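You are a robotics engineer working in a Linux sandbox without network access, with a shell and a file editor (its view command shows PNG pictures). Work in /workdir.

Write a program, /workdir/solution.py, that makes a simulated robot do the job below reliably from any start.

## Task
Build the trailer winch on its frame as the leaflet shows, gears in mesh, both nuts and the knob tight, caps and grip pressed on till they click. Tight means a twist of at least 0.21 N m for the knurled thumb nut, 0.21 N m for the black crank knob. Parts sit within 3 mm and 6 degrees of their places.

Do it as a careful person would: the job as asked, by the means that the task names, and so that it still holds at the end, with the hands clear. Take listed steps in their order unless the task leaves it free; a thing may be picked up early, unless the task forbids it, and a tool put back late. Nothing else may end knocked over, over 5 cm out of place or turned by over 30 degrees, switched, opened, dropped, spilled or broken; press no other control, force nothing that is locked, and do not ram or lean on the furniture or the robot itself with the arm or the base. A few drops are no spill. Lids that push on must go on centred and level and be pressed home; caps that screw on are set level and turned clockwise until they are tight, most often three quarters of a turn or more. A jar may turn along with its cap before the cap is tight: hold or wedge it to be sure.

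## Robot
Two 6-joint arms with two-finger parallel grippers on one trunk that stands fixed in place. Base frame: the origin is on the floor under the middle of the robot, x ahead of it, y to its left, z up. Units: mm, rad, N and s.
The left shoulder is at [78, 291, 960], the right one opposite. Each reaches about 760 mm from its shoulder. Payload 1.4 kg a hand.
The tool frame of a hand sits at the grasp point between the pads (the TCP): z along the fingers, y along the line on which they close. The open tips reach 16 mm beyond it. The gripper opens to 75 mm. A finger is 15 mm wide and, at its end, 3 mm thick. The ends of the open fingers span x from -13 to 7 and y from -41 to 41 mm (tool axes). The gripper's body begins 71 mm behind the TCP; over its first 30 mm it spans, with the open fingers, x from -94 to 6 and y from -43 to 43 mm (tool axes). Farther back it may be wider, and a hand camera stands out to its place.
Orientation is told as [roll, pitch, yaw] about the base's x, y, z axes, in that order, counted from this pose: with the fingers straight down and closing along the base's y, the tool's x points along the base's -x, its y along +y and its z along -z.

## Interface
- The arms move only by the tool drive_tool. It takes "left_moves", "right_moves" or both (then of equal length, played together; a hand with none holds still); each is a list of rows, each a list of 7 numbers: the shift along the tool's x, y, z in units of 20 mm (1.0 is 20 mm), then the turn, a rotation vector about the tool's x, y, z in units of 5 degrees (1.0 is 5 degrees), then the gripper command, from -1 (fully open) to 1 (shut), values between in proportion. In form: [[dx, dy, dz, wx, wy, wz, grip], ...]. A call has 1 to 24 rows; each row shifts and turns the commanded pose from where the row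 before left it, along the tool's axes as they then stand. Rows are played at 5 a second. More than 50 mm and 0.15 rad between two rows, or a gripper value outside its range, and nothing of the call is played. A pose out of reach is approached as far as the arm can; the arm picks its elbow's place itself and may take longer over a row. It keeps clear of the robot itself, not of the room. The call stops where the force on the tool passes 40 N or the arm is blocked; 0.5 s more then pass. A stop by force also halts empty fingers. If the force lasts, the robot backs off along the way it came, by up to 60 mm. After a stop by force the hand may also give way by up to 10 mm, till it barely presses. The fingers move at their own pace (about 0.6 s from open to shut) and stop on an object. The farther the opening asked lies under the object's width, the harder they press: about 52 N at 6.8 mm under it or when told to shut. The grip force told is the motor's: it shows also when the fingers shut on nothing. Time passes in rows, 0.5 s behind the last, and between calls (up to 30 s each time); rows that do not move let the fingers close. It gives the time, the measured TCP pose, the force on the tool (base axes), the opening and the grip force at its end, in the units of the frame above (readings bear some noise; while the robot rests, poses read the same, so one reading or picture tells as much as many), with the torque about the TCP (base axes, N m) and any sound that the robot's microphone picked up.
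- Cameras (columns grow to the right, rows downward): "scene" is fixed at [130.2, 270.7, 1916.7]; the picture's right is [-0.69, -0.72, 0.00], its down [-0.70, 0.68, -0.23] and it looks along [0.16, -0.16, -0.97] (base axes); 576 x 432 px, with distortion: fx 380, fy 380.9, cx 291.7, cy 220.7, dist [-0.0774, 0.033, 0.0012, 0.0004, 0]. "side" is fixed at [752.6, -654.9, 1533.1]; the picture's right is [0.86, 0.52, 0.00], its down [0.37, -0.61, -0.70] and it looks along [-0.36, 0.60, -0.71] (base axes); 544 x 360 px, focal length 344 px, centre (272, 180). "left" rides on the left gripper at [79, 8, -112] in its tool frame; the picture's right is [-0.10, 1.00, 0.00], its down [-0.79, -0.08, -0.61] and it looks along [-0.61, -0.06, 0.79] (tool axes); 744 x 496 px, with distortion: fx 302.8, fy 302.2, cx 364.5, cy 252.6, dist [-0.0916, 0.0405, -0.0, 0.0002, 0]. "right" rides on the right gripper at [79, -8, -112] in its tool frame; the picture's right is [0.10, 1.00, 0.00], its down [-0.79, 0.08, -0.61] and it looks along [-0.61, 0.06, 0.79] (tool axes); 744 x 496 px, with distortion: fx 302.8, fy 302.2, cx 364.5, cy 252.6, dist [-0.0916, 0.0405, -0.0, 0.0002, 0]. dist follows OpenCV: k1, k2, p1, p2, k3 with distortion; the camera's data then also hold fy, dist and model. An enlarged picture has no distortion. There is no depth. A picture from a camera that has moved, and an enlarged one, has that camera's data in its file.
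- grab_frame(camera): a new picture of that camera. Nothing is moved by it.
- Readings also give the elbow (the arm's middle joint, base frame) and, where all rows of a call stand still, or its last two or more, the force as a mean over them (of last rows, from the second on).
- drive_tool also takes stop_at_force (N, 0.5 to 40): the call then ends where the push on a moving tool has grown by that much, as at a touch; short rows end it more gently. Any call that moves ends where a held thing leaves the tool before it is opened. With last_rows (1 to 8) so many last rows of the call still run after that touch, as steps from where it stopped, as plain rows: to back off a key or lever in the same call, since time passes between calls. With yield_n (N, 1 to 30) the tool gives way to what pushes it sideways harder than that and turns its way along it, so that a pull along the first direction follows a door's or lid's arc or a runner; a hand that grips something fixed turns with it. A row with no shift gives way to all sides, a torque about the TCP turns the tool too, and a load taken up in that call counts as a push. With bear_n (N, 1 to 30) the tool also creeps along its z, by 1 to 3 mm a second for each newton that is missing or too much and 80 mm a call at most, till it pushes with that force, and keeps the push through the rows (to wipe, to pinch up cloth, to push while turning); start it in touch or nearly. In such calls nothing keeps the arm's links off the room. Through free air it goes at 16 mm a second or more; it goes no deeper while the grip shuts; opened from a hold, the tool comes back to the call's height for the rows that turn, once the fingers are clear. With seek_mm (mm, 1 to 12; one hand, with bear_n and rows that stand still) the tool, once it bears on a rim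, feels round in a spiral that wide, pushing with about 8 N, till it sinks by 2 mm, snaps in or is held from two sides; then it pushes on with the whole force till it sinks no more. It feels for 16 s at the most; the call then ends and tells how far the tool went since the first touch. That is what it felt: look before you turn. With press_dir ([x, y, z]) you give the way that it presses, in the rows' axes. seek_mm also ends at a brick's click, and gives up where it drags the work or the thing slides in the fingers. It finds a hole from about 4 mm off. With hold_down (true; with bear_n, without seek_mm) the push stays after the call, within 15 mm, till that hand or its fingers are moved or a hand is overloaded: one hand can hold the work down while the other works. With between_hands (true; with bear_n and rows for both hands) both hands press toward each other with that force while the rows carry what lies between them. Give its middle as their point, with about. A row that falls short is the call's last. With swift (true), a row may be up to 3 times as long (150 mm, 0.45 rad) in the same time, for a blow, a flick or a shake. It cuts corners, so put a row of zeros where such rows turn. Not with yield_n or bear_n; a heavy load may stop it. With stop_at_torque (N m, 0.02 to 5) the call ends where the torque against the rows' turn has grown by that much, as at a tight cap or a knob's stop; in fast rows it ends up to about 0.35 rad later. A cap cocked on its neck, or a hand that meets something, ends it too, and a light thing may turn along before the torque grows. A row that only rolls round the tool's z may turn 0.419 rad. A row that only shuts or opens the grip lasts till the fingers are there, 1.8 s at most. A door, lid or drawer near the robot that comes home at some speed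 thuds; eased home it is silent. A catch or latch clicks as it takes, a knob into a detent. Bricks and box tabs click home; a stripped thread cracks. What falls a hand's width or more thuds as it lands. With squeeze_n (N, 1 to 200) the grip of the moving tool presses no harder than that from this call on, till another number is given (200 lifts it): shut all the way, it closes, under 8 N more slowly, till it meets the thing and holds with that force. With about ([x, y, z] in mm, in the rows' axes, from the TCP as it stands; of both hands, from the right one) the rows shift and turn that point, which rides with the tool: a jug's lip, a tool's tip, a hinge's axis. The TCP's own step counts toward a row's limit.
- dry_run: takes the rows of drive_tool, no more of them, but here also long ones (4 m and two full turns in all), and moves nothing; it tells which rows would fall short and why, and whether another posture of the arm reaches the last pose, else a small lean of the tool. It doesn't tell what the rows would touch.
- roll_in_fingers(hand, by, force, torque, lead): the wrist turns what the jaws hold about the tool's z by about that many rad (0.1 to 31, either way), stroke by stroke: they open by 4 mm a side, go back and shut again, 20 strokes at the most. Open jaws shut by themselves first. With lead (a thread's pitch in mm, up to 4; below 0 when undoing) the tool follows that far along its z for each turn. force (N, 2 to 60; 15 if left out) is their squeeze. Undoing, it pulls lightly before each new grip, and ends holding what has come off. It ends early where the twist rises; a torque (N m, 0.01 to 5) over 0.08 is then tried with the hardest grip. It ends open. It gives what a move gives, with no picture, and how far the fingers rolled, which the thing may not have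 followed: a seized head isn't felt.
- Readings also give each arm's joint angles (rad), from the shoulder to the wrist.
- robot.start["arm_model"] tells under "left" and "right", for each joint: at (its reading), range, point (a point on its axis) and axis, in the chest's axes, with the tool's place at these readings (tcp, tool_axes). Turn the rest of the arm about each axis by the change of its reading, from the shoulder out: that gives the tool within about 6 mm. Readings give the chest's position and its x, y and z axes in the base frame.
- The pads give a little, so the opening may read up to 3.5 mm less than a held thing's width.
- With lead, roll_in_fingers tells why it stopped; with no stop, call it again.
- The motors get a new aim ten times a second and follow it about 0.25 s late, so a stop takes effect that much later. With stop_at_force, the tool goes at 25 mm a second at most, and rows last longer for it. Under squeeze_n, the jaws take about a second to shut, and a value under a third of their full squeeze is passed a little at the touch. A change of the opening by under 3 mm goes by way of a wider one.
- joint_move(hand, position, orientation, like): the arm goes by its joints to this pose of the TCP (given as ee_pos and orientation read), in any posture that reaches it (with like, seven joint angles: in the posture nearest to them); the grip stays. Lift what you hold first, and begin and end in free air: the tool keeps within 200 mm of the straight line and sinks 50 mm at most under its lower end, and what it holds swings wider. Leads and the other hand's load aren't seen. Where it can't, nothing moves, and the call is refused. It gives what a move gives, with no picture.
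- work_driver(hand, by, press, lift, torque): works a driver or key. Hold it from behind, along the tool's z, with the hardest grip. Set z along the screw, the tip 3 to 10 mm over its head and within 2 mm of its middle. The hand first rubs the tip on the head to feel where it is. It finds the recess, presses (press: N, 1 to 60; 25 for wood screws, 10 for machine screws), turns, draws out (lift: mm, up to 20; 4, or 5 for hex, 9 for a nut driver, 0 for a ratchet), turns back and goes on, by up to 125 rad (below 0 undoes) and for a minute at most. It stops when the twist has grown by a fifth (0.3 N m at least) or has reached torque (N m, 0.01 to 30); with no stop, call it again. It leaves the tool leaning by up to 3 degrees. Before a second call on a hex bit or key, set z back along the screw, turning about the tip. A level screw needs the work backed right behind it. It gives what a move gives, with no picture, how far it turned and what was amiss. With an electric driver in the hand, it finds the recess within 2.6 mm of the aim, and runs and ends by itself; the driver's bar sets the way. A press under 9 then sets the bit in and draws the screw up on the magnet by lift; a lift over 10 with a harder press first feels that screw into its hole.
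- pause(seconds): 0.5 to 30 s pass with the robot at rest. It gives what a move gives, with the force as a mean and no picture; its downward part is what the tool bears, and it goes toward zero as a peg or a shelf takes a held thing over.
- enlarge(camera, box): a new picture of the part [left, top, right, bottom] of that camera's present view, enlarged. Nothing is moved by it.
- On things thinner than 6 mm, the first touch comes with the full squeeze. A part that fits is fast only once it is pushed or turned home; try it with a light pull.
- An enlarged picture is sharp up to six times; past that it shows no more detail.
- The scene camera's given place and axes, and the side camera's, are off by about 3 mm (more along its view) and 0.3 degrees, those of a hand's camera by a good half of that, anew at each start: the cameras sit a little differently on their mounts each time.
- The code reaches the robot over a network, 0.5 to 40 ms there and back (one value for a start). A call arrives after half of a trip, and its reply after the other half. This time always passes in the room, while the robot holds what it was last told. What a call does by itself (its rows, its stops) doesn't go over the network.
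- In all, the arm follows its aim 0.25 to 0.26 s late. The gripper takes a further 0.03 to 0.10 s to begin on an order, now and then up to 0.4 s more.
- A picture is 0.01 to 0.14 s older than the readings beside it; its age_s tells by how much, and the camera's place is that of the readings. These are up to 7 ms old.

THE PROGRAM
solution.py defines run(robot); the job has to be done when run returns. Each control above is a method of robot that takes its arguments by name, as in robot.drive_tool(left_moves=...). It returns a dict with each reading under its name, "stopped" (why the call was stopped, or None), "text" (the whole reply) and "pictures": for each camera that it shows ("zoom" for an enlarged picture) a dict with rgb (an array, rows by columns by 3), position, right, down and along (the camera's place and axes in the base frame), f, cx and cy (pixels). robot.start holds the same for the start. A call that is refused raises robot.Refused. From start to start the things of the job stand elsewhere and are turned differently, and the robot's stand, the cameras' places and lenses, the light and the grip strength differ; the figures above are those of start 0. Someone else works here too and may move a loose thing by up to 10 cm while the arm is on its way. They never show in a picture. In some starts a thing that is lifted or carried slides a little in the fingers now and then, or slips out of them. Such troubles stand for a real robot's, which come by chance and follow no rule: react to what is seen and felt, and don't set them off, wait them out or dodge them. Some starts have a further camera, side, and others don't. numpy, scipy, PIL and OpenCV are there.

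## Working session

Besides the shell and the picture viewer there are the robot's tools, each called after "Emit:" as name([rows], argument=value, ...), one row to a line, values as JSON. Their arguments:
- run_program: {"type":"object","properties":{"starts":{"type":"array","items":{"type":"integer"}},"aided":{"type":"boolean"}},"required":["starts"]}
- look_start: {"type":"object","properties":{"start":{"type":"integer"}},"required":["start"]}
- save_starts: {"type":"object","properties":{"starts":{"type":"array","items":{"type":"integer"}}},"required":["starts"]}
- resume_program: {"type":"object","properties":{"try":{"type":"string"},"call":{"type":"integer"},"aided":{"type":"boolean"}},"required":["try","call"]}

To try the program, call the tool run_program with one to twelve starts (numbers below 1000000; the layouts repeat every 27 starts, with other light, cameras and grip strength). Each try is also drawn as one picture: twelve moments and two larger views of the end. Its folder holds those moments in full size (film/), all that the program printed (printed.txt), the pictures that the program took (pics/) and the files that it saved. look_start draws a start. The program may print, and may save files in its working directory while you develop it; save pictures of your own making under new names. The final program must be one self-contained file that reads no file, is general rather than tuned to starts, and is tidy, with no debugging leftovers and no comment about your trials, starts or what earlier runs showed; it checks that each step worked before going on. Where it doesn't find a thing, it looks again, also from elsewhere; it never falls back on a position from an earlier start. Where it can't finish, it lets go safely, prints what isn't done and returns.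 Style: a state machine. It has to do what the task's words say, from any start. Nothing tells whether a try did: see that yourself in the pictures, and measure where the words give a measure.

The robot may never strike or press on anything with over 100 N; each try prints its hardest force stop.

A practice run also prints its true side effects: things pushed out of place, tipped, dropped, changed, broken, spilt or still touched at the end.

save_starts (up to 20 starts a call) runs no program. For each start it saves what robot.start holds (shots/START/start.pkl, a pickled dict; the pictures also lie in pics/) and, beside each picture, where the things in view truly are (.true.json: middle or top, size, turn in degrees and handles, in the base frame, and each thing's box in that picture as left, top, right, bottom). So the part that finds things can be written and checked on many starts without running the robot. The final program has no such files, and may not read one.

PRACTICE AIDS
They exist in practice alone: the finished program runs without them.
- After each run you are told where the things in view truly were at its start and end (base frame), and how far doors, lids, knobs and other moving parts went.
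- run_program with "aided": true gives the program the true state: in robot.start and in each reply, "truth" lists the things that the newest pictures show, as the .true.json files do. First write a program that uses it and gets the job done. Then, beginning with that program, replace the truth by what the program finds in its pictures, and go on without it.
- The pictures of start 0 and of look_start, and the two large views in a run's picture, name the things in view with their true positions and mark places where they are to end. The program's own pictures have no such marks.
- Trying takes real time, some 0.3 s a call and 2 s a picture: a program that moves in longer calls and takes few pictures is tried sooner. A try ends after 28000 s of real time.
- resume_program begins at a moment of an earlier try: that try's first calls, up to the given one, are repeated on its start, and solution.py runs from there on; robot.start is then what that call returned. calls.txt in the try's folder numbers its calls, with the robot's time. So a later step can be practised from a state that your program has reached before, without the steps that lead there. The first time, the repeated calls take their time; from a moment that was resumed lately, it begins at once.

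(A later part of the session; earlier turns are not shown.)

```bash
cd /workdir && cat src/m_fastening.py src/n_main.py
```

```text
from l_skills import *

# --------------------------------------------------------------- fastening

PITCH = 1.25
TIGHT = 0.5    # N m as read, which includes the joints' friction
STROKE_STEP = 8 * DEG
STROKE_TIPS = (0, 0, 5)


def plan_press(scene, thing):
    """The arm and the tool pose that press on the thing's top with the least give in the wrist."""
    top = apply(thing.pose, UP * thing.shape.height)
    things, options = neighbours(scene, top, thing), []
    for arm, heading, tilt in itertools.product(scene.arms, range(0, 360, 10), range(0, 36, 4)):
        tool = tool_at(top, heading * DEG, tilt * DEG)
        tool = shifted(tool, (top - apply(tool, (min(1 + tilt, 6), 0, 16))) * (1, 1, 0))
        cost = strain(arm, tool, raised(tool, 15))
        if cost < np.inf:
            levers = jacobian(arm.frames(arm.solve(tool)), top)[2, 3:]
            options.append((cost + crowding(room_for(raised(tool, -5), 0, things)) + norm(levers) / 20, arm, tool))
    return cheapest(options)


def press(scene, thing):
    """Presses on the thing with shut fingers; tells whether it clicked."""
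    arm, tool = plan_press(scene, thing)
    on_top = inv(thing.pose) @ tool
    reach_over(scene, arm, tool, 22)
    scene.look_at(arm, thing)
    top = apply(thing.pose, UP * thing.shape.height)
    tool = shifted(tool, top - apply(tool @ inv(on_top), UP * thing.shape.height))
    arm.opening, arm.squeeze, tip = 0, SQUEEZE, apply(inv(tool), top)
    clicks = arm.clicks
    arm.slide(raised(tool, 7), 4)
    arm.settle(tool, tip, above=6, within=1.0)
    arm.sink(arm.at[2] - tool[2, 3] + 1, 5)
    clicked = arm.clicks > clicks or push_till_click(arm, raised(tool, -2), tip, (8, 14, 20, 26, 32))
    arm.slide(raised(arm.pose, 25))
    arm.grip(45)
    return clicked


def askew(scene, arm, lever):
    """Looks how far the lever is turned from its place."""
    thing = scene.one(lever.kind)
    scene.tracker.loosen(thing, spread(0, 0, 0, 0, 0, 0.02))
    scene.look_at(arm, thing, PLAY[lever.kind])
    return yaw_of(inv(scene.one("frame").pose) @ thing.pose) - lever.yaw


def swing(scene, lever, handle, angle):
    """Grips the handle and turns the lever by that angle; gives the arm that did it."""
    grasps = [Grasp(arm, lever.hold, tool) for arm in scene.arms for tool in tools_for(lever.hold)]
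    grasp, = cheapest(zip(taking_costs(scene, handle, grasps, ()), grasps))
    arm, thing = grasp.arm, scene.one(lever.kind)
    close_on(scene, handle, grasp, standing_doubt(handle, 1))
    thing.local = thing.local @ pose(axes=rz(angle))
    arm.slide(handle.pose @ grasp.tool, 4)
    arm.shiver(arm.reach(handle.pose @ grasp.tool), 6)
    arm.aim = arm.q
    arm.grip(grasp.opening)
    arm.slide(raised(arm.pose, 45))
    scene.tracker.loosen(scene.one("shaft"), spread(0, 0, 0, 0, 0, 0.15))
    return arm


def plan_stroke(scene, arm, step, thing, keep_off=None):
    """The longest clockwise run of tool poses, on the seated part, through which the arm can turn it."""
    hold, seat = HOLDS[thing.kind][0], seat_of(scene, step)
    things, best, merit = neighbours(scene, seat[:3, 3], thing), [], -np.inf
    ahead = bearing(seat[:3, 3] - arm.foot[:3, 3]) - yaw_of(seat)

    def fits(tool):
        ends = seat @ tool, raised(seat @ tool, step.depth)
        return (strain(arm, *ends) < 1.5 and room_for(ends[0], hold.width + 12, things) > 3.5
                and (keep_off is None or gap_between(swept(arm, map(arm.solve, ends)), keep_off) > ARMS_APART))

    for tilt in range(-5, 41, 5):
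        tools = [tool_at(STROKE_TIPS, ahead - k * STROKE_STEP, tilt * DEG) for k in range(-11, 12)]
        for good, run in itertools.groupby(tools, fits):
            run = list(run)
            if good and len(run) - abs(tilt) / 4 > merit:
                best, merit = run, len(run) - abs(tilt) / 4
    return merit, best


def plan_brace(scene, arm, keep_off):
    """A grasp of the crank's pin that leaves the other hand as much room as it can."""
    crank, hold = scene.one("crank"), Hold((*CRANK_PIN, 20), 10)
    things = neighbours(scene, apply(crank.pose, hold.tips), crank)

    def cost(grasp):
        tool = crank.pose @ grasp.tool
        cost = strain(arm, tool, raised(tool, 50))
        if cost == np.inf:
            return cost
        gap = gap_between(swept(arm, [arm.solve(tool)]), keep_off)
        return cost + crowding(room_for(tool, grasp.opening, things)) + 0.3 * grasp.tilt - min(gap, 30) / 8

    grasps = [Grasp(arm, hold, tool_at(hold.tips, heading, tilt))
              for heading in np.arange(90, 271, 15) * DEG for tilt in np.arange(30, 81, 10) * DEG]
    best = min(grasps, key=cost)
    return best if cost(best) < np.inf else None


class Screwing:
    """Runs a nut or the knob down its thread; for the knob, the other hand holds the crank."""

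    def __init__(self, scene, step, thing):
        self.scene, self.step, self.thing = scene, step, thing
        self.width = HOLDS[thing.kind][0].width
        _, self.tools, self.arm, self.brace = max(map(self.plan, scene.arms), key=lambda plan: plan[0])
        if len(self.tools) < 4:
            raise Stopped("no room to turn")
        note("  strokes", self.arm.hand, len(self.tools) * 8 - 8, "tilt", 180 - lean_of(self.tools[0]) / DEG,
             self.brace and self.brace.tilt / DEG)

    def plan(self, arm):
        scene = self.scene
        merit, tools = plan_stroke(scene, arm, self.step, self.thing)
        if self.step.guide != "shaft" or not tools:
            return merit, tools, arm, None
        brace = plan_brace(scene, arm.partner, swept(arm, map(arm.solve, seat_of(scene, self.step) @ tools)))
        if not brace:
            return -np.inf, [], arm, None
        bracing = swept(arm.partner, [arm.partner.solve(scene.one("crank").pose @ brace.tool)])
        return *plan_stroke(scene, arm, self.step, self.thing, bracing), arm, brace

    @property
    def height(self):
        return apply(inv(seat_of(self.scene, self.step)), self.thing.at)[2]

    def place(self, index, above=0.0):
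        centre = seat_of(self.scene, self.step)[:3, 3] + UP * (max(self.height, 0) + above)
        return pose(centre, self.axes) @ self.tools[index]

    def path(self, above=0.0):
        return [self.arm.reach(self.place(index, above)) for index in range(len(self.tools))]

    def get_ready(self):
        scene, arm = self.scene, self.arm
        self.axes = seat_of(scene, self.step)[:3, :3]
        if self.brace:
            self.hold_crank()
        arm.opening = self.width + 14
        arm.anchor()
        route = plan_route(scene, arm, self.path(30)[0])
        if not self.brace:
            make_way(scene, arm.partner, swept(arm, route + self.path()))
        arm.follow(route)
        self.look()
        arm.slide(self.place(0, 4))
        arm.settle(self.place(0), within=2)

    def hold_crank(self):
        """Grips the crank's pin, and brings the crank in line with the frame."""
        frame, shaft, crank = map(self.scene.one, ("frame", "shaft", "crank"))
        close_on(self.scene, crank, self.brace, PLAY["crank"])
        on_hexagon = yaw_of(crank.local) - wrap(yaw_of(crank.local), 60 * DEG)
        crank.local = upright(0, 0, self.step.seat - 10, on_hexagon)
        askew = yaw_of(inv(frame.pose) @ crank.pose)
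        shaft.local = shaft.local @ pose(axes=rz(-np.clip(askew, -8 * DEG, 8 * DEG)))
        self.steady()

    def steady(self):
        """Has the other hand hold the crank level and in its place."""
        if self.brace:
            holder, tool = self.brace.arm, self.scene.one("crank").pose @ self.brace.tool
            holder.play(holder.line(tool, 5))

    def look(self):
        scene, thing = self.scene, self.thing
        scene.tracker.loosen(thing, spread(0.5, 0.5, 0.7, 0.01, 0.01, 0.01))
        if not scene.look_at(self.arm, thing, spread(1.5, 1.5, 2, 0.03, 0.03, 0.05), thing.kind in PERIODS):
            raise Lost(f"the {thing.kind} is not on its thread")
        note("  height %.2f" % self.height)

    def pinch(self, squeeze):
        self.arm.aim = self.arm.q
        self.arm.grip(0, squeeze)
        if abs(self.arm.width + 1 - self.width) > 4.5:
            raise Lost(f"the fingers missed the {self.thing.kind}")

    def open(self):
        self.arm.aim = self.arm.q
        self.arm.grip(self.width + 14)

    def twist(self):
        """The torque with which the part resists, in N m."""
        arm = self.arm
        return arm.torque[2] + np.cross(arm.at - self.thing.at, arm.force)[2] / 1000

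    def stroke(self):
        """Turns the part through one stroke; tells whether it came up against its seat."""
        arm, path = self.arm, self.path()
        start = arm.at - self.place(0)[:3, 3]  # DEV
        self.pinch(22)
        try:
            arm.follow(path[1:], stop_at_torque=0.15)
            seated = self.twist() > 0.25
        except Stopped:
            seated = True
        note("  stroke", seated, "twist %.2f" % self.twist(), arm.force, arm.width, start, arm.at - self.place(-1)[:3, 3])
        self.open()
        if not seated:
            self.thing.correct(np.r_[-UP * PITCH * (len(path) - 1) * STROKE_STEP / (2 * np.pi), 0, 0, 0])
        return seated

    def go_back(self, index, looking):
        arm, path = self.arm, self.path(0.5)
        arm.anchor()
        now = np.argmin(norm(np.array(path) - arm.q))
        arm.follow([path[k] for k in np.linspace(now, index, abs(now - index) + 1).astype(int)])
        if looking:
            self.look()
        arm.settle(self.place(index), within=2.8)

    def tighten(self):
        """Twists the part with a firm grip, a little at a time; tells whether it is tight."""
        arm, index = self.arm, max(len(self.tools) // 2 - 4, 0)
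        self.steady()
        self.go_back(index, looking=True)
        seated = self.height < 5
        self.pinch(45)
        start, centre, lag, gone, firm = arm.pose, self.thing.at.copy(), 5 * DEG, 0.0, 0
        room = min(len(self.tools) - 1 - index, 9) * STROKE_STEP
        while gone + lag < room and lag < 12 * DEG and firm < 2:
            arm.play([arm.reach(turned(start, centre, rz(-gone - lag)))] * 2)
            gained = -rotvec(arm.pose @ inv(start))[2] - gone
            firm += self.twist() >= TIGHT
            gone, lag = gone + gained, lag + DEG * (gained < 1.5 * DEG and self.twist() < TIGHT)
            note("  twist %.2f gone %.1f lag %.1f" % (self.twist(), gone / DEG, lag / DEG), arm.torque, arm.force, arm.width,
                 arm.partner.force, arm.partner.at)
        print(f"The {self.thing.kind} resists with {self.twist():.2f} N m.")
        self.open()
        return firm == 2 and seated

    def run_down(self):
        """Tells whether the part is tight on its seat."""
        stroke, attempts = (len(self.tools) - 1) * STROKE_STEP, 0
        for count in range(1, int(11 * 2 * np.pi / stroke)):
            if self.stroke():
                attempts += 1
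                if self.tighten():
                    return True
                if attempts > 8:
                    break
            self.go_back(0, looking=count % 3 == 0)
        return False

    def leave(self):
        self.arm.slide(raised(self.arm.pose, 40))
        if self.brace:
            holder, crank = self.brace.arm, self.scene.one("crank")
            make_way(self.scene, self.arm, swept(holder, [holder.q, holder.reach(raised(holder.pose, 50))]))
            holder.shiver(holder.reach(crank.pose @ self.brace.tool), 6)
            holder.aim = holder.q
            holder.grip(self.brace.opening + 10)
            holder.slide(raised(holder.pose, 50))
            self.scene.tracker.loosen(crank, PLAY["crank"] / 4)
            watch(self.scene, holder, crank, PLAY["crank"])
from m_fastening import *


# ----------------------------------------------------------- state machine

# Where a hand looks about: swing, heading, tilt, height, and how far short of the frame.
LOOKOUTS = ((0, 0, 20, 980, 90), (0.3, 0.7, 15, 930, 60), (0.6, -0.7, 25, 930, 60))
SEARCHES = ((0.3, 0, 0, 1000, 250), (0, 0, 15, 950, 0), (0.8, 0, 10, 960, 40))
PATIENCE = 9    # mishaps in one step, and moves on a part's way


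class Builder:
    """Each state is a method that does its work, checks it and gives the next state."""

    def __init__(self, robot):
        self.scene = Scene(robot)
        self.todo, self.done = list(STEPS), []
        self.thing = self.move = self.dragging = self.origin = self.fitting = None
        self.mishaps, self.tried, self.calibrated = [], [], False

    def run(self, state):
        while state:
            checkpoint((self, state.__name__), state.__name__ + " " + (self.todo[0].kind if self.todo else ""))  # DEV
            try:
                state = state()
            except Exception as mishap:
                mishap_note(mishap)  # DEV
                print(f"Setback: {mishap}.")
                self.mishaps.append(mishap)
                state = self.recover if len(self.mishaps) <= PATIENCE else self.give_up

    @property
    def step(self):
        return self.todo[0]

    @property
    def arm(self):
        return self.move.grasp.arm

    def park(self, *arms):
        for arm in sorted(arms or self.scene.arms, key=lambda arm: -arm.at[2]):
            if norm(arm.q - parked(arm)) > 0.1:
                travel(self.scene, arm, parked(arm))

    def look_out(self, arm, swing, heading, tilt, height, short):
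        toward = (self.scene.one("frame").at - arm.foot[:3, 3])[:2]
        way = bearing(toward) + swing * arm.side
        spot = polar(np.clip(norm(toward) - short, 300, 480), way, arm.foot[:2, 3])
        axes = tool_axes(way + heading * arm.side, tilt * DEG)
        travel(self.scene, arm, arm.reach(pose((*spot, height), axes), EASY_ELBOW + 0.3))

    def spare_parts(self):
        return [thing for thing in self.scene.all(self.step.kind) if thing not in self.done]

    def survey(self):
        self.park()
        self.scene.survey(self.step.kind)
        note("missing", [kind for kind in MARKS if self.scene.lacking(kind)])
        return self.choose if self.calibrated else self.calibrate

    def calibrate(self):
        """Learns how each arm and its camera truly stand."""
        for arm in self.scene.arms[::-1]:
            arm.opening = 40
            for lookout in LOOKOUTS:
                self.look_out(arm, *lookout)
                if lookout is LOOKOUTS[0]:
                    self.scene.look_at_fingers(arm)
                self.scene.look_around(arm, together=True)
        self.calibrated = True
        return self.choose

    def choose(self):
        if not self.spare_parts():
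            return self.search
        seat = seat_of(self.scene, self.step)[:3, 3]
        self.thing = min(self.spare_parts(), key=lambda thing: norm(thing.at - seat))
        return self.examine if self.mishaps or self.thing.doubtful else self.fetch

    def search(self):
        """Looks with the hands' cameras for a part that the one overhead does not show."""
        scene, kind = self.scene, self.step.kind
        for arm, lookout in itertools.product(scene.arms, SEARCHES):
            self.park(arm.partner)
            arm.opening = FULL_OPENING
            self.look_out(arm, *lookout)
            scene.seek(overhead_map(scene.picture(arm), []), "block" if kind == "shaft" else kind)
            scene.add_holders()
            if self.spare_parts():
                self.thing = self.spare_parts()[0]
                return self.examine
        raise Lost(f"the {kind} is nowhere to be seen")

    def examine(self):
        """Has a close look at a part whose turn, height or lean is in doubt."""
        scene, thing = self.scene, self.thing
        arm = min(scene.arms, key=lambda arm: norm(arm.foot[:3, 3] - thing.at))
        points = apply(thing.pose, part_skin(thing.kind))
        screens = [other for other in scene.things if other is not thing]
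        arm.opening = FULL_OPENING
        arm.follow(vantage(scene, arm, points[::len(points) // 25 + 1], screens, partner_balls(arm)) or [arm.q])
        if thing.kind in FALLS and not thing.carrier:
            scene.find_rest(arm, thing)
        extra = standing_doubt(thing, 4, 7, 0.06) if self.mishaps else standing_doubt(thing, 1)
        watch(scene, arm, thing, extra, any_turn=bool(thing.carrier))
        return self.fetch

    def fetch(self):
        if len(self.tried) > PATIENCE:
            raise Stopped(f"the {self.thing.kind} cannot be brought to its place")
        self.origin, self.fitting = self.thing.pose, None
        fallen_disc = self.thing.fallen and self.thing.kind in UNDERSIDES
        if fallen_disc and self.thing.upended:
            return self.turn_over
        self.move = plan_step(self.scene, self.step, self.thing, self.tried)
        if fallen_disc and self.move.cost == np.inf:
            return self.turn_over
        tool = self.thing.pose @ self.move.grasp.tool
        self.tried.append(tool)
        if self.move.cost == np.inf or self.arm.solve(tool, EASY_ELBOW + (0.15 if self.mishaps else -0.05)) is None:
            self.dragging = plan_drag(self.scene, self.thing)
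            if self.dragging:
                return self.draw_near
        if self.move.cost == np.inf:
            raise Stopped(f"the {self.thing.kind} is out of reach")
        take(self.scene, self.thing, self.move.grasp)
        return self.fit if self.move.final else self.pass_on

    def turn_over(self):
        pinch, self.move = plan_flip(self.scene, self.thing, seat_of(self.scene, self.step), self.tried)
        self.tried.append(pinch)
        take_by_rim(self.scene, self.thing, self.move.grasp, pinch)
        return self.pass_on

    def draw_near(self):
        drag(self.scene, self.thing, *self.dragging)
        return self.fetch

    def pass_on(self):
        set_down(self.scene, self.arm, self.move.target)
        tipped = abs(lean_of(self.move.target) - lean_of(self.origin)) > 0.5
        return self.survey if tipped else self.fetch

    def put_back(self):
        set_down(self.scene, self.arm, self.origin)
        return self.fetch

    def fit(self):
        fitting = Fitting(self.scene, self.arm, self.step, self.move.target @ self.move.grasp.tool)
        fitting.approach()
        self.fitting = fitting
        for _ in range(3):
            fitting.line_up()
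            if fitting.enter() and fitting.go_home():
                fitting.release()
                return self.inspect
            self.arm.slide(fitting.tool(self.step.depth + 12))
        raise Stopped(f"the {self.thing.kind} does not go on")

    def inspect(self):
        if not self.fitting.check():
            self.scene.tracker.hand_over(self.thing, None)
            self.fitting = None
            raise Lost(f"the {self.thing.kind} is not in its place")
        if self.step.fix == "screw":
            return self.screw
        if self.step.fix == "press" and not self.fitting.clicked:
            return self.press
        if self.fitting.height >= 2.5:
            return self.reseat
        return self.straighten if self.step.kind in LEVERS else self.tick_off

    def reseat(self):
        """Takes hold of a part that has stuck on its pin, and works it down."""
        scene, thing = self.scene, self.thing
        self.move = plan_step(scene, self.step, thing, self.tried, in_place=True)
        self.tried.append(thing.pose @ self.move.grasp.tool)
        if self.move.cost == np.inf or len(self.tried) > PATIENCE:
            raise Stopped(f"the {thing.kind} does not go home")
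        close_on(scene, thing, self.move.grasp, standing_doubt(thing, 1, 2, 0.03))
        attach(scene, self.arm, thing, self.move.grasp.tool)
        self.fitting = Fitting(scene, self.arm, self.step, self.arm.pose)
        self.fitting.ease()
        if not self.fitting.go_home():
            self.arm.slide(self.fitting.tool(self.step.depth + 12))
            return self.fit
        self.fitting.release()
        return self.inspect

    def press(self):
        if not press(self.scene, self.thing):
            raise Stopped(f"the {self.thing.kind} does not click")
        return self.inspect

    def screw(self):
        screwing = Screwing(self.scene, self.step, self.thing)
        screwing.get_ready()
        tight = screwing.run_down()
        screwing.leave()
        if not tight:
            raise Stopped(f"the {self.thing.kind} does not get tight")
        return self.tick_off

    def straighten(self):
        """Brings the pawl, or the crank by its grip, in line with the frame."""
        scene, arm, lever = self.scene, self.arm, LEVERS[self.step.kind]
        angle = askew(scene, arm, lever)
        for _ in range(min(PATIENCE - len(self.mishaps), 3)):
            if abs(angle) > lever.slack:
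                arm = swing(scene, lever, self.thing, -angle)
                angle = askew(scene, arm, lever)
        print(f"The {lever.kind} stands {abs(angle + lever.yaw) / DEG:.0f} degrees off the frame's line.")
        note("ASKEW", lever.kind, (angle + lever.yaw) / DEG)
        return self.tick_off

    def tick_off(self):
        print(f"The {self.step.kind} is in place.")
        self.done.append(self.thing)
        self.todo.pop(0)
        self.fitting, self.mishaps, self.tried = None, [], []
        return self.choose if self.todo else self.finish

    def recover(self):
        """Frees the hands, and goes on from where the part now is."""
        for arm in self.scene.arms:
            back_off(self.scene, arm)
        if not self.todo:
            return self.finish
        if self.move and self.arm.held:
            self.park(self.arm.partner)
            if len(self.mishaps) % 2 == 0 and self.origin[2, 3] < BENCH_Z + 2:
                return self.put_back
            return self.fit if self.move.final else self.pass_on
        return self.inspect if self.fitting else self.survey

    def give_up(self):
        print(f"Stopped: {self.mishaps[-1]}. Not done:", ", ".join(step.kind for step in self.todo) or "parking")
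        for arm in self.scene.arms:
                back_off(self.scene, arm)
                if arm.held:
                    set_down(self.scene, arm, self.origin)
                self.park(arm)

    def finish(self):
        self.park()
        print("The winch is built.")


def run(robot):
    builder = Builder(robot)
    builder.run(builder.survey)
```

```bash
cd /workdir && cat src/d_vision.py src/e_survey.py
```

```text
from c_parts import *


# ------------------------------------------------------------------ vision

# Ranges of log(red / green), log(green / blue) and log(brightness), less the bench's.
COLOURS = {
    "bench": [((-0.04, 0.035), (-0.055, 0.035), (-3, 0.3))],
    "white": [((0.01, 0.14), (-0.18, 0.03), (0.1, 3))],
    "black": [((0.08, 0.22), (-0.38, -0.08), (-3, 0.15))],
    "steel": [((0.04, 0.22), (-0.38, -0.05), (-3, 3))],
    "red": [((0.38, 1.3), (-0.2, 0.05), (-3, 3))],
    "blue": [((-0.5, 0.0), (-0.9, -0.3), (-3, 3))],
    "yellow": [((0.04, 0.33), (0.35, 1.1), (-3, 3))],
    "wood": [((0.2, 0.33), (0.12, 0.26), (-3, 3))],
    "brass": [((0.02, 0.55), (0.2, 0.55), (-3, 3)), ((0.0, 0.35), (-0.18, 0.45), (0.22, 3))],
}
NEUTRAL = (0.08, -0.08)    # the tone of glare, whatever the camera's cast


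class View:
    """A picture with its lens, and the pose that its camera is believed to have."""

    def __init__(self, picture):
        self.rgb = np.asarray(picture["rgb"], np.float32)
        self.size = np.array(self.rgb.shape[1::-1])
        self.focal = np.array([picture["f"], picture.get("fy", picture["f"])])
        self.centre = np.array([picture["cx"], picture["cy"]]) - 0.5
        self.dist = np.array(picture.get("dist", np.zeros(5)), float)
        u, _, v = np.linalg.svd(np.array([picture[k] for k in ("right", "down", "along")]).T)
        self.camera = pose(picture["position"], u @ v)
        self._grain = {}

    def shrink(self, share):
        size = np.rint(self.size * min(share, 1)).astype(int)
        self.rgb = cv2.resize(self.rgb, size, interpolation=cv2.INTER_AREA)
        self.focal = self.focal * size / self.size
        self.centre = (self.centre + 0.5) * size / self.size - 0.5
        self.size = size

    def pixels(self, points):
        return self.lens(apply(inv(self.camera), points))

    def lens(self, local):
        xy = local[..., :2] / np.maximum(local[..., 2:], 1.0)
        if self.dist.any():
            k1, k2, p1, p2, k3 = self.dist
            x, y = xy[..., 0], xy[..., 1]
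            r2 = np.minimum(x * x + y * y, 9)
            gain = 1 + r2 * (k1 + r2 * (k2 + r2 * k3))
            xy = np.stack([x * gain + 2 * p1 * x * y + p2 * (r2 + 2 * x * x),
                           y * gain + p1 * (r2 + 2 * y * y) + 2 * p2 * x * y], -1)
        return xy * self.focal + self.centre

    def ground(self, pixels, z):
        """Where the rays through these pixels of an undistorted picture reach that height."""
        xy = (np.asarray(pixels, float) - self.centre) / self.focal
        rays = np.concatenate([xy, np.ones_like(xy[..., :1])], -1) @ self.camera[:3, :3].T
        return self.camera[:3, 3] + rays * (z - self.camera[2, 3]) / rays[..., 2:]

    def inside(self, pixels, margin=4):
        return np.all((pixels >= margin) & (pixels <= self.size - 1 - margin), -1)

    def sample(self, pixels, image=None):
        grid = np.asarray(pixels, np.float32).reshape(len(pixels), -1, 2)
        out = cv2.remap(self.rgb if image is None else image, grid, None,
                        cv2.INTER_LINEAR, borderMode=cv2.BORDER_REPLICATE)
        return out.reshape(*pixels.shape[:-1], -1)

    def tones(self):
        """Each pixel's tone, less the bench's: that is the greenest of the common tones."""
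        smooth = cv2.blur(self.rgb, (3, 3))
        red, green, blue = np.log(smooth + 8).transpose(2, 0, 1)
        tones = np.dstack([red - green, green - blue, (red + green + blue) / 3])
        few = tones[::4, ::4].reshape(-1, 3)
        counts, reds, greens = np.histogram2d(*few[few[:, 2] > 3, :2].T, 50, [(-0.3, 0.2), (-0.15, 0.35)])
        counts = cv2.GaussianBlur(counts, (0, 0), 1.2)
        common = np.argwhere((counts == cv2.dilate(counts, None)) & (counts >= 0.12 * counts.max()))
        greenest = max(((reds[i], greens[j]) for i, j in common), key=lambda tone: tone[1] - 2 * tone[0])
        bench = norm(few[:, :2] - greenest - 0.005) < 0.06
        tones -= np.median(few[bench] if bench.any() else few, 0)
        burnt_out = np.minimum(smooth[..., :2], smooth[..., 1:]) > 245
        tones[..., :2] = np.where(burnt_out, NEUTRAL, tones[..., :2])
        return tones

    @staticmethod
    def likeness(tones, colour):
        """How much these tones are of that colour, from 0 to 1."""
        beyond = [functools.reduce(np.maximum, (np.maximum(low - tones[..., i], tones[..., i] - high)
                                                for i, (low, high) in enumerate(box)))
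                  for box in COLOURS[colour]]
        return np.clip(1 - np.min(beyond, 0) / 0.03, 0, 1)

    def colour_match(self, thing):
        return np.mean([
            self.likeness(self.sample(self.pixels(apply(thing.pose, points)), self.tones),
                          colour).mean() for colour, points in thing.shape.patches] or [1])

    def edge_field(self):
        """Sharp edges at each pixel, as cos and sin of the doubled angle; shadows are soft."""
        field = sharp = 0
        for channel in cv2.split(cv2.GaussianBlur(self.rgb, (0, 0), 0.9)):
            gx, gy = (cv2.Sobel(channel, -1, *order, scale=0.125) for order in ((1, 0), (0, 1)))
            field += np.dstack([gx * gx - gy * gy, 2 * gx * gy])
            sharp += sum(g * (g - 1.15 * cv2.GaussianBlur(g, (0, 0), 2.5)) for g in (gx, gy))
        sharp = np.maximum(sharp, 0)
        peak = cv2.dilate(sharp, np.ones((3, 3), np.uint8))
        return unit(field) * (sharp / (peak + 12.0))[..., None]

    def grain(self, blur):
        if blur not in self._grain:
            self._grain[blur] = cv2.GaussianBlur(self.edge_field, (0, 0), blur) * (0.6 + 0.7 * blur)
        return self._grain[blur]

    def edges_of(self, things, others=(), gap=3.0):
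        """The things' edges that show in this picture: points, directions and owners."""
        eye = self.camera[:3, 3]
        found = [(np.zeros((0, 3)), np.zeros((0, 3)), np.zeros(0, int))]
        for index, thing in enumerate(things):
            points, ways = thing.shape.edges_from(apply(inv(thing.pose), eye))
            points, ways = apply(thing.pose, points), ways @ thing.pose[:3, :3].T
            at = self.pixels(points)
            keep = self.inside(at) & ((points - eye) @ self.camera[:3, 2] > 25)
            run = norm(self.pixels(points + ways * thing.shape.spacing) - at) * keep
            keep &= np.diff(np.floor(np.cumsum(run) / gap), prepend=0) > 0
            found.append((points[keep], ways[keep], np.full(keep.sum(), index)))
        points, ways, owner = (np.concatenate(part) for part in zip(*found))
        for index, thing in enumerate([*things, *(t for t in others if t not in things)]):
            back = inv(thing.pose)
            keep = ~thing.shape.hides(apply(back, points), apply(back, eye), -0.3)
            points, ways, owner = points[keep], ways[keep], owner[keep]
        return points, ways, owner

    def normals(self, points, ways):
        at = self.pixels(points)
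        along = unit(self.pixels(points + ways * 0.2) - at)
        return at, along[..., ::-1] * (1, -1)

    def support(self, points, ways, blur=0.8):
        """How well the picture bears out each edge point, from -1 to 1."""
        at, n = self.normals(points, ways)
        field = self.sample(at, self.grain(blur))
        agree = field[..., 0] * (n[..., 0] ** 2 - n[..., 1] ** 2) + field[..., 1] * 2 * n.prod(-1)
        return np.minimum(agree, 1) * self.inside(at, 1)

    def backing(self, thing, others=(), blur=0.8):
        points, ways, _ = self.edges_of([thing], others)
        return self.support(points, ways, blur).mean() if len(points) > 8 else 0.0

    def crossings(self, at, normal, reach):
        """Offset of the likeliest edge across each point, and how sure that is."""
        steps = np.arange(-reach - 2, reach + 2.1, 0.5)
        line = at[:, None] + normal[:, None] * steps[:, None]
        along = normal[:, None, ::-1] * (1, -1)
        profile = sum(self.sample(line + along * k) for k in (-1.2, 0, 1.2)) / 3
        slope = norm(profile[:, 3:] - profile[:, :-3])
        left, middle, right = slope[:, :-2], slope[:, 1:-1], slope[:, 2:]
        bend = np.minimum(left - 2 * middle + right, -1e-3)
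        offset = steps[2:-3] + 0.25 + np.clip(0.25 * (left - right) / bend, -0.25, 0.25)
        merit = np.where((middle >= left) & (middle > right), middle, 0)
        choice = np.argmax(merit ** 0.7 * np.exp(-1.2 * (offset / reach) ** 2), 1)
        rows = np.arange(len(at))
        strength = merit[rows, choice]
        return offset[rows, choice], strength ** 2 / (strength ** 2 + 14.0 ** 2)


@dataclass
class Fit:
    step: np.ndarray      # moves the edges, in the pivot's axes, onto the picture's
    spread: np.ndarray    # the covariance that is left
    support: float


def edge_slopes(view, points, ways, pivot):
    """How many pixels each edge point moves across its edge with a motion about the pivot."""
    at, normal = view.normals(points, ways)
    probes = np.diag([0.01] * 3 + [1e-4] * 3)
    return np.stack([np.sum((view.pixels(apply(pivot @ nudge(d) @ inv(pivot), points)) - at)
                            * normal, 1) / d.max() for d in probes], 1)


def search(view, points, ways, pivot, doubt):
    """The motion about the pivot, within the doubt, that lays the edges best on the picture."""
    thin = np.s_[::len(points) // 200 + 1]
    points, ways = points[thin], ways[thin]
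    root = np.linalg.cholesky(doubt)
    _, sizes, modes = np.linalg.svd(edge_slopes(view, points, ways, pivot) @ root, False)
    sizes = np.maximum(sizes / np.sqrt(len(points)), 1e-6)
    stride = 1.2
    while np.prod(2 * np.rint(3 * sizes / stride) + 1) > 5000:
        stride *= 1.2
    counts = np.rint(3 * sizes / stride)
    tries = np.array(list(itertools.product(*(np.arange(-n, n + 1) for n in counts))))
    tries = tries * stride / sizes
    local, local_ways = apply(inv(pivot), points), ways @ pivot[:3, :3]
    while True:
        steps = tries @ modes @ root.T
        axes = (pivot[:3, :3] @ Rotation.from_rotvec(steps[:, 3:]).as_matrix()).transpose(0, 2, 1)
        support = view.support(local @ axes + apply(pivot, steps[:, None, :3]),
                               local_ways @ axes, max(round(0.7 * stride), 0.8)).mean(1)
        order = np.argsort(0.003 * np.sum(tries ** 2, 1) - support)[:40]
        if stride < 1.3:
            return steps[order[0]]
        stride /= 2
        splits = [(-1, 1) if size > stride / 4 else (0,) for size in sizes]
        offsets = np.array(list(itertools.product(*splits))) * stride / sizes / 2
        tries = (tries[order, None] + offsets).reshape(-1, 6)


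def align(view, points, ways, pivot, doubt, step, reaches=(4, 3, 2, 2)):
    """Refines a motion about the pivot that moves the edges, as one body, onto the picture's."""
    prior = np.linalg.inv(doubt)

    def moved():
        motion = pivot @ nudge(step) @ inv(pivot)
        return apply(motion, points), ways @ motion[:3, :3].T

    for reach in reaches:
        at, normal = view.normals(*moved())
        offset, sure = view.crossings(at, normal, reach)
        sure = sure * view.inside(at, 2)
        slopes = edge_slopes(view, *moved(), pivot @ pose(step[:3]))
        change = np.zeros(6)
        for scale in (0.6, 0.35, 0.25, 0.25):
            rest = (offset - slopes @ change) / (scale * reach)
            weighted = slopes.T * sure / (1 + rest ** 2 / 2) ** 2
            information = weighted @ slopes + prior
            change = np.linalg.solve(information, weighted @ offset - prior @ step)
        step = step + change
    return Fit(step, np.linalg.inv(information), float(view.support(*moved()).mean()))
from d_vision import *

# ------------------------------------------------------------------ survey

AREA = np.array([[200.0, -560.0], [1000.0, 800.0]])
MAP_SCALE = 1.4    # pixels to a mm
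# A round mark on each kind of thing: its middle, the radii of its edges, a colour and its radius.
MARKS = {
    "frame": ((*BEARING, 0), [7.25], "white", 45),
    "plate": ((*BEARING, 4), [9.85], "white", 17),
    "drum": ((0, 0, 51), [10.7, 27], "blue", 19),
    "cheek": ((0, 0, 2), [40], "brass", 30),
    "block": ((0, 0, 20), [], "wood", 21),
    "washer": ((0, 0, 2.5), [7.15, 16], "white", 11.5),
    "knob": ((0, 0, 16), [4.8, 8.4], "black", 11.5),
    "pawl": ((0, 0, 10), [4.55, 9], "red", 6.8),
    "bush": ((0, 0, 12.6), [7.3, 14], "brass", 10.2),
    "nut": ((0, 0, 14), [5, 14.2], "brass", 9),
    "tube": ((0, 0, 70), [4.6, 9.5], "white", 7),
    "crank": ((0, 0, 10), [5.5], "white", 9),
    "ring": ((0, 0, 10), [8.5], "steel", 12),
    "blue cap": ((0, 0, 13), [11.3], "blue", 6),
    "yellow cap": ((0, 0, 11), [8], "yellow", 4),
    "grip": ((0, 0, 64), [13.2], "black", 8),
}


def overhead_map(whole, tiles):
    """The enlarged tiles joined into one picture, as a camera looking straight down sees it."""
    eye = whole.camera[:3, 3]
    height, width = np.rint(np.ptp(AREA, axis=0) * MAP_SCALE).astype(int)
    row, column = np.mgrid[4:height:8, 4:width:8] / MAP_SCALE
    ground = np.dstack([AREA[1, 0] - row, AREA[1, 1] - column, np.full(row.shape, BENCH_Z)])

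    def pixels_in(view):
        return cv2.resize(view.pixels(ground).astype(np.float32), (width, height))

    at = pixels_in(whole)
    coarse, shown = whole.sample(at), whole.inside(at)
    rgb = coarse.copy()
    for tile in tiles:
        at = pixels_in(tile)
        inside = tile.inside(at, 1)
        if inside.any():
            rgb[inside] = tile.sample(at)[inside]
            rgb[inside] *= np.median((coarse[inside] + 1) / (rgb[inside] + 1), 0)
    cy, cx = (AREA[1] - eye[:2]) * MAP_SCALE
    rgb[~shown] = 0
    return View(dict(rgb=rgb, f=(eye[2] - BENCH_Z) * MAP_SCALE, cx=cx, cy=cy, position=eye,
                     right=(0, -1, 0), down=(-1, 0, 0), along=(0, 0, -1)))


def mark_strength(view, kind):
    """How much each pixel of the map looks like the middle of that kind's mark."""
    (_, _, z), radii, colour, colour_radius = MARKS[kind]
    scale = view.focal[0] / (view.camera[2, 3] - BENCH_Z - z)
    half = int(max(*radii, colour_radius, 0) * scale) + 3
    y, x = np.mgrid[-half:half + 1, -half:half + 1]

    def ring(radius):
        weight = np.exp(-(np.hypot(x, y) - radius * scale) ** 2)
        return weight / weight.sum()

    def edge(radius):
        return sum(cv2.filter2D(view.grain(0.8)[..., i], -1, ring(radius) * wave(2 * np.arctan2(y, x)))
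                   for i, wave in enumerate((np.cos, np.sin)))

    tint = cv2.filter2D(view.likeness(view.tones, colour), -1, ring(colour_radius))
    return functools.reduce(np.minimum, map(edge, radii), 1.0) * (0.2 + tint ** 2)


def best_yaw(view, thing, centre, others=(), yaws=None):
    """The thing's pose after that turn about an upright through `centre` which fits best."""
    if yaws is None:
        period = PERIODS.get(thing.kind, 0.01)
        yaws = np.arange(0, period, 1.5 / np.ptp(thing.shape.bounds[:, 0]))
    poses = [turned(thing.pose, centre, rot(thing.pose[:3, 2] * yaw)) for yaw in yaws]
    return max(poses, key=lambda p: view.backing(Thing(thing.kind, p), others, 1.3))


def find(view, kind, free, floor):
    """What may be things of that kind, each with its merit, standing between the corners of that floor."""
    if kind not in MARKS:
        return []
    mark = np.array(MARKS[kind][0], float)
    strength = mark_strength(view, kind) * free * mask_of(view, floor + UP * mark[2])
    found, best = [], strength.max()
    while len(found) < 5 and strength.max() > 0.5 * best:
        row, column = np.unravel_index(np.argmax(strength), strength.shape)
        share = strength[row, column] / max(best, 0.4)
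        cv2.circle(strength, (column, row), int(12 * MAP_SCALE), 0, -1)
        centre = view.ground((column, row), floor[0, 2] + mark[2])
        thing = Thing(kind, best_yaw(view, Thing(kind, pose(centre - mark)), centre))
        fit = align(view, *view.edges_of([thing], gap=1.5)[:2], thing.pose,
                    spread(2, 2, 0.01, 1e-4, 1e-4, 0.1), np.zeros(6))
        thing.correct(fit.step)
        found.append((share * fit.support * (0.3 + 0.7 * view.colour_match(thing)), thing))
    note("find", kind, np.round([f[0] for f in found], 2))
    return found


def likeliest(found, count):
    return [thing for merit, thing in sorted(found, key=lambda f: -f[0])[:count] if merit > 0.2]


def hull_of(view, points):
    return cv2.convexHull(np.rint(view.pixels(points)).clip(-9999, 9999).astype(np.int32))


def mask_of(view, points):
    return cv2.fillConvexPoly(np.zeros(view.rgb.shape[:2], np.uint8), hull_of(view, points), 1)


def cover(view, free, thing):
    """Takes what the thing hides off the free part of the map."""
    rods = [[(*p, z) for p in circle(radius + 1, (x, y))[::4] for z in (foot, top)]
            for x, y, radius, foot, top in thing.shape.rods]
    boxes = [list(itertools.product(*box.reshape(2, 3).T)) for box in thing.shape.boxes]
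    for corners in rods + boxes:
        cv2.fillConvexPoly(free, hull_of(view, apply(thing.pose, corners)), 0)


def beside(view, things):
    """The part of the map that these things leave free."""
    free = np.ones(view.rgb.shape[:2], np.uint8)
    for thing in things:
        cover(view, free, thing)
    return free


def outlines(mask, width):
    """The outlines of the mask's patches that are wider than that, the largest first."""
    kernel = cv2.getStructuringElement(cv2.MORPH_ELLIPSE, (int(width * MAP_SCALE) | 1,) * 2)
    mask = cv2.morphologyEx(mask.astype(np.uint8), cv2.MORPH_OPEN, kernel)
    found, _ = cv2.findContours(mask, cv2.RETR_EXTERNAL, cv2.CHAIN_APPROX_NONE)
    return sorted(found, key=cv2.contourArea, reverse=True)


def standing_doubt(thing, shift, rise=0.15, lean=0.001):
    """The doubt about a thing that rests within about that shift of its place."""
    turn = 2 * shift / thing.shape.size if thing.fallen else shift / np.ptp(thing.shape.bounds[:, 0])
    carry = adjoint(pose(thing.shape.middle * thing.fallen, thing.pose[:3, :3].T))
    turn_shows = thing.kind in PERIODS or thing.fallen
    return carry @ spread(shift, shift, rise, lean, lean, turn if turn_shows else 1e-3) @ carry.T


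def lay_on(view, thing, mask, reach):
    """Shifts the thing, by up to `reach` pixels, until its silhouette best fills a patch of the mask.

    Gives how well it does so, up to 1.
    """
    silhouette = 1 - beside(view, [thing])
    x, y, width, height = cv2.boundingRect(silhouette)
    if not width:
        return 0.0
    inner = np.pad(silhouette[y:y + height, x:x + width], 8).astype(np.float32)
    outer = cv2.dilate(inner, None, iterations=8) - inner
    middle = np.array([x + width / 2, y + height / 2]) - 0.5
    window = cv2.getRectSubPix(mask, inner.shape[::-1] + 2 * reach, middle, patchType=cv2.CV_32F)
    matches = cv2.matchTemplate(window, inner / inner.sum() - outer / outer.sum(), cv2.TM_CCORR)
    _, match, _, at = cv2.minMaxLoc(matches)
    before, after = view.ground([middle, middle + at - reach], thing.middle[2])
    thing.local = shifted(thing.local, after - before)
    return match


def find_fallen(view, kind, free):
    """What may be parts of that kind that have fallen over, each with its merit."""
    size, found = SHAPES[kind].size, []
    odd = free & (cv2.blur(view.likeness(view.tones, "bench"), (3, 3)) < 0.3)
    for outline, axes in itertools.product(outlines(odd, 7)[:12], FALLS.get(kind, [])):
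        corner, extent = np.reshape(cv2.boundingRect(outline), (2, 2))
        if norm(extent) < 0.7 * size * MAP_SCALE:
            continue
        rest = resting(kind, axes)
        middle = view.ground(corner + extent / 2, BENCH_Z + Thing(kind, rest).middle[2])
        guesses = [Thing(kind, upright(*middle[:2], BENCH_Z, yaw) @ rest)
                   for yaw in np.arange(0, 2 * np.pi, min(0.26, 10 / size))]
        for thing in sorted(guesses, key=lambda guess: -lay_on(view, guess, odd, extent // 2))[:4]:
            points, ways, _ = view.edges_of([thing], gap=1.5)
            if len(points) > 12:
                doubt = standing_doubt(thing, 1.5) + spread(0, 0, 0, 0, 0, 3 / size)
                fit = align(view, points, ways, thing.pose, doubt, search(view, points, ways, thing.pose, doubt))
                thing.correct(fit.step)
                found.append(((0.2 + 0.6 * fit.support) * lay_on(view, thing, odd, 0 * extent), thing))
    return found


def find_bench(view):
    """The corners of the bench's top, and the leaflet."""
    green = view.likeness(view.tones, "bench") > 0.5
    rim = cv2.convexHull(outlines(green, 8)[0])
    top = cv2.fillConvexPoly(np.zeros(green.shape, np.uint8), rim, 1)
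    sheet = max(outlines(top & ~green, 30)[:2], key=lambda o: -o[:, 0, 1].mean())
    points = view.ground(sheet[:, 0], BENCH_Z)
    chords = [(a, b) for a, b in zip(points[::10], np.roll(points, -300, 0)[::10])
              if unit(b - a)[1] < -0.8]
    on_line = max((np.abs((points - a) @ unit(np.cross(UP, b - a))) < 2 for a, b in chords),
                  key=np.sum)
    foot = points[on_line]
    left, right = foot[np.argmax(foot[:, 1])], foot[np.argmin(foot[:, 1])]
    leaflet = Thing("leaflet", upright(*(left + right) / 2, bearing(right - left)))
    return view.ground(cv2.boxPoints(cv2.minAreaRect(rim)), BENCH_Z), leaflet
```

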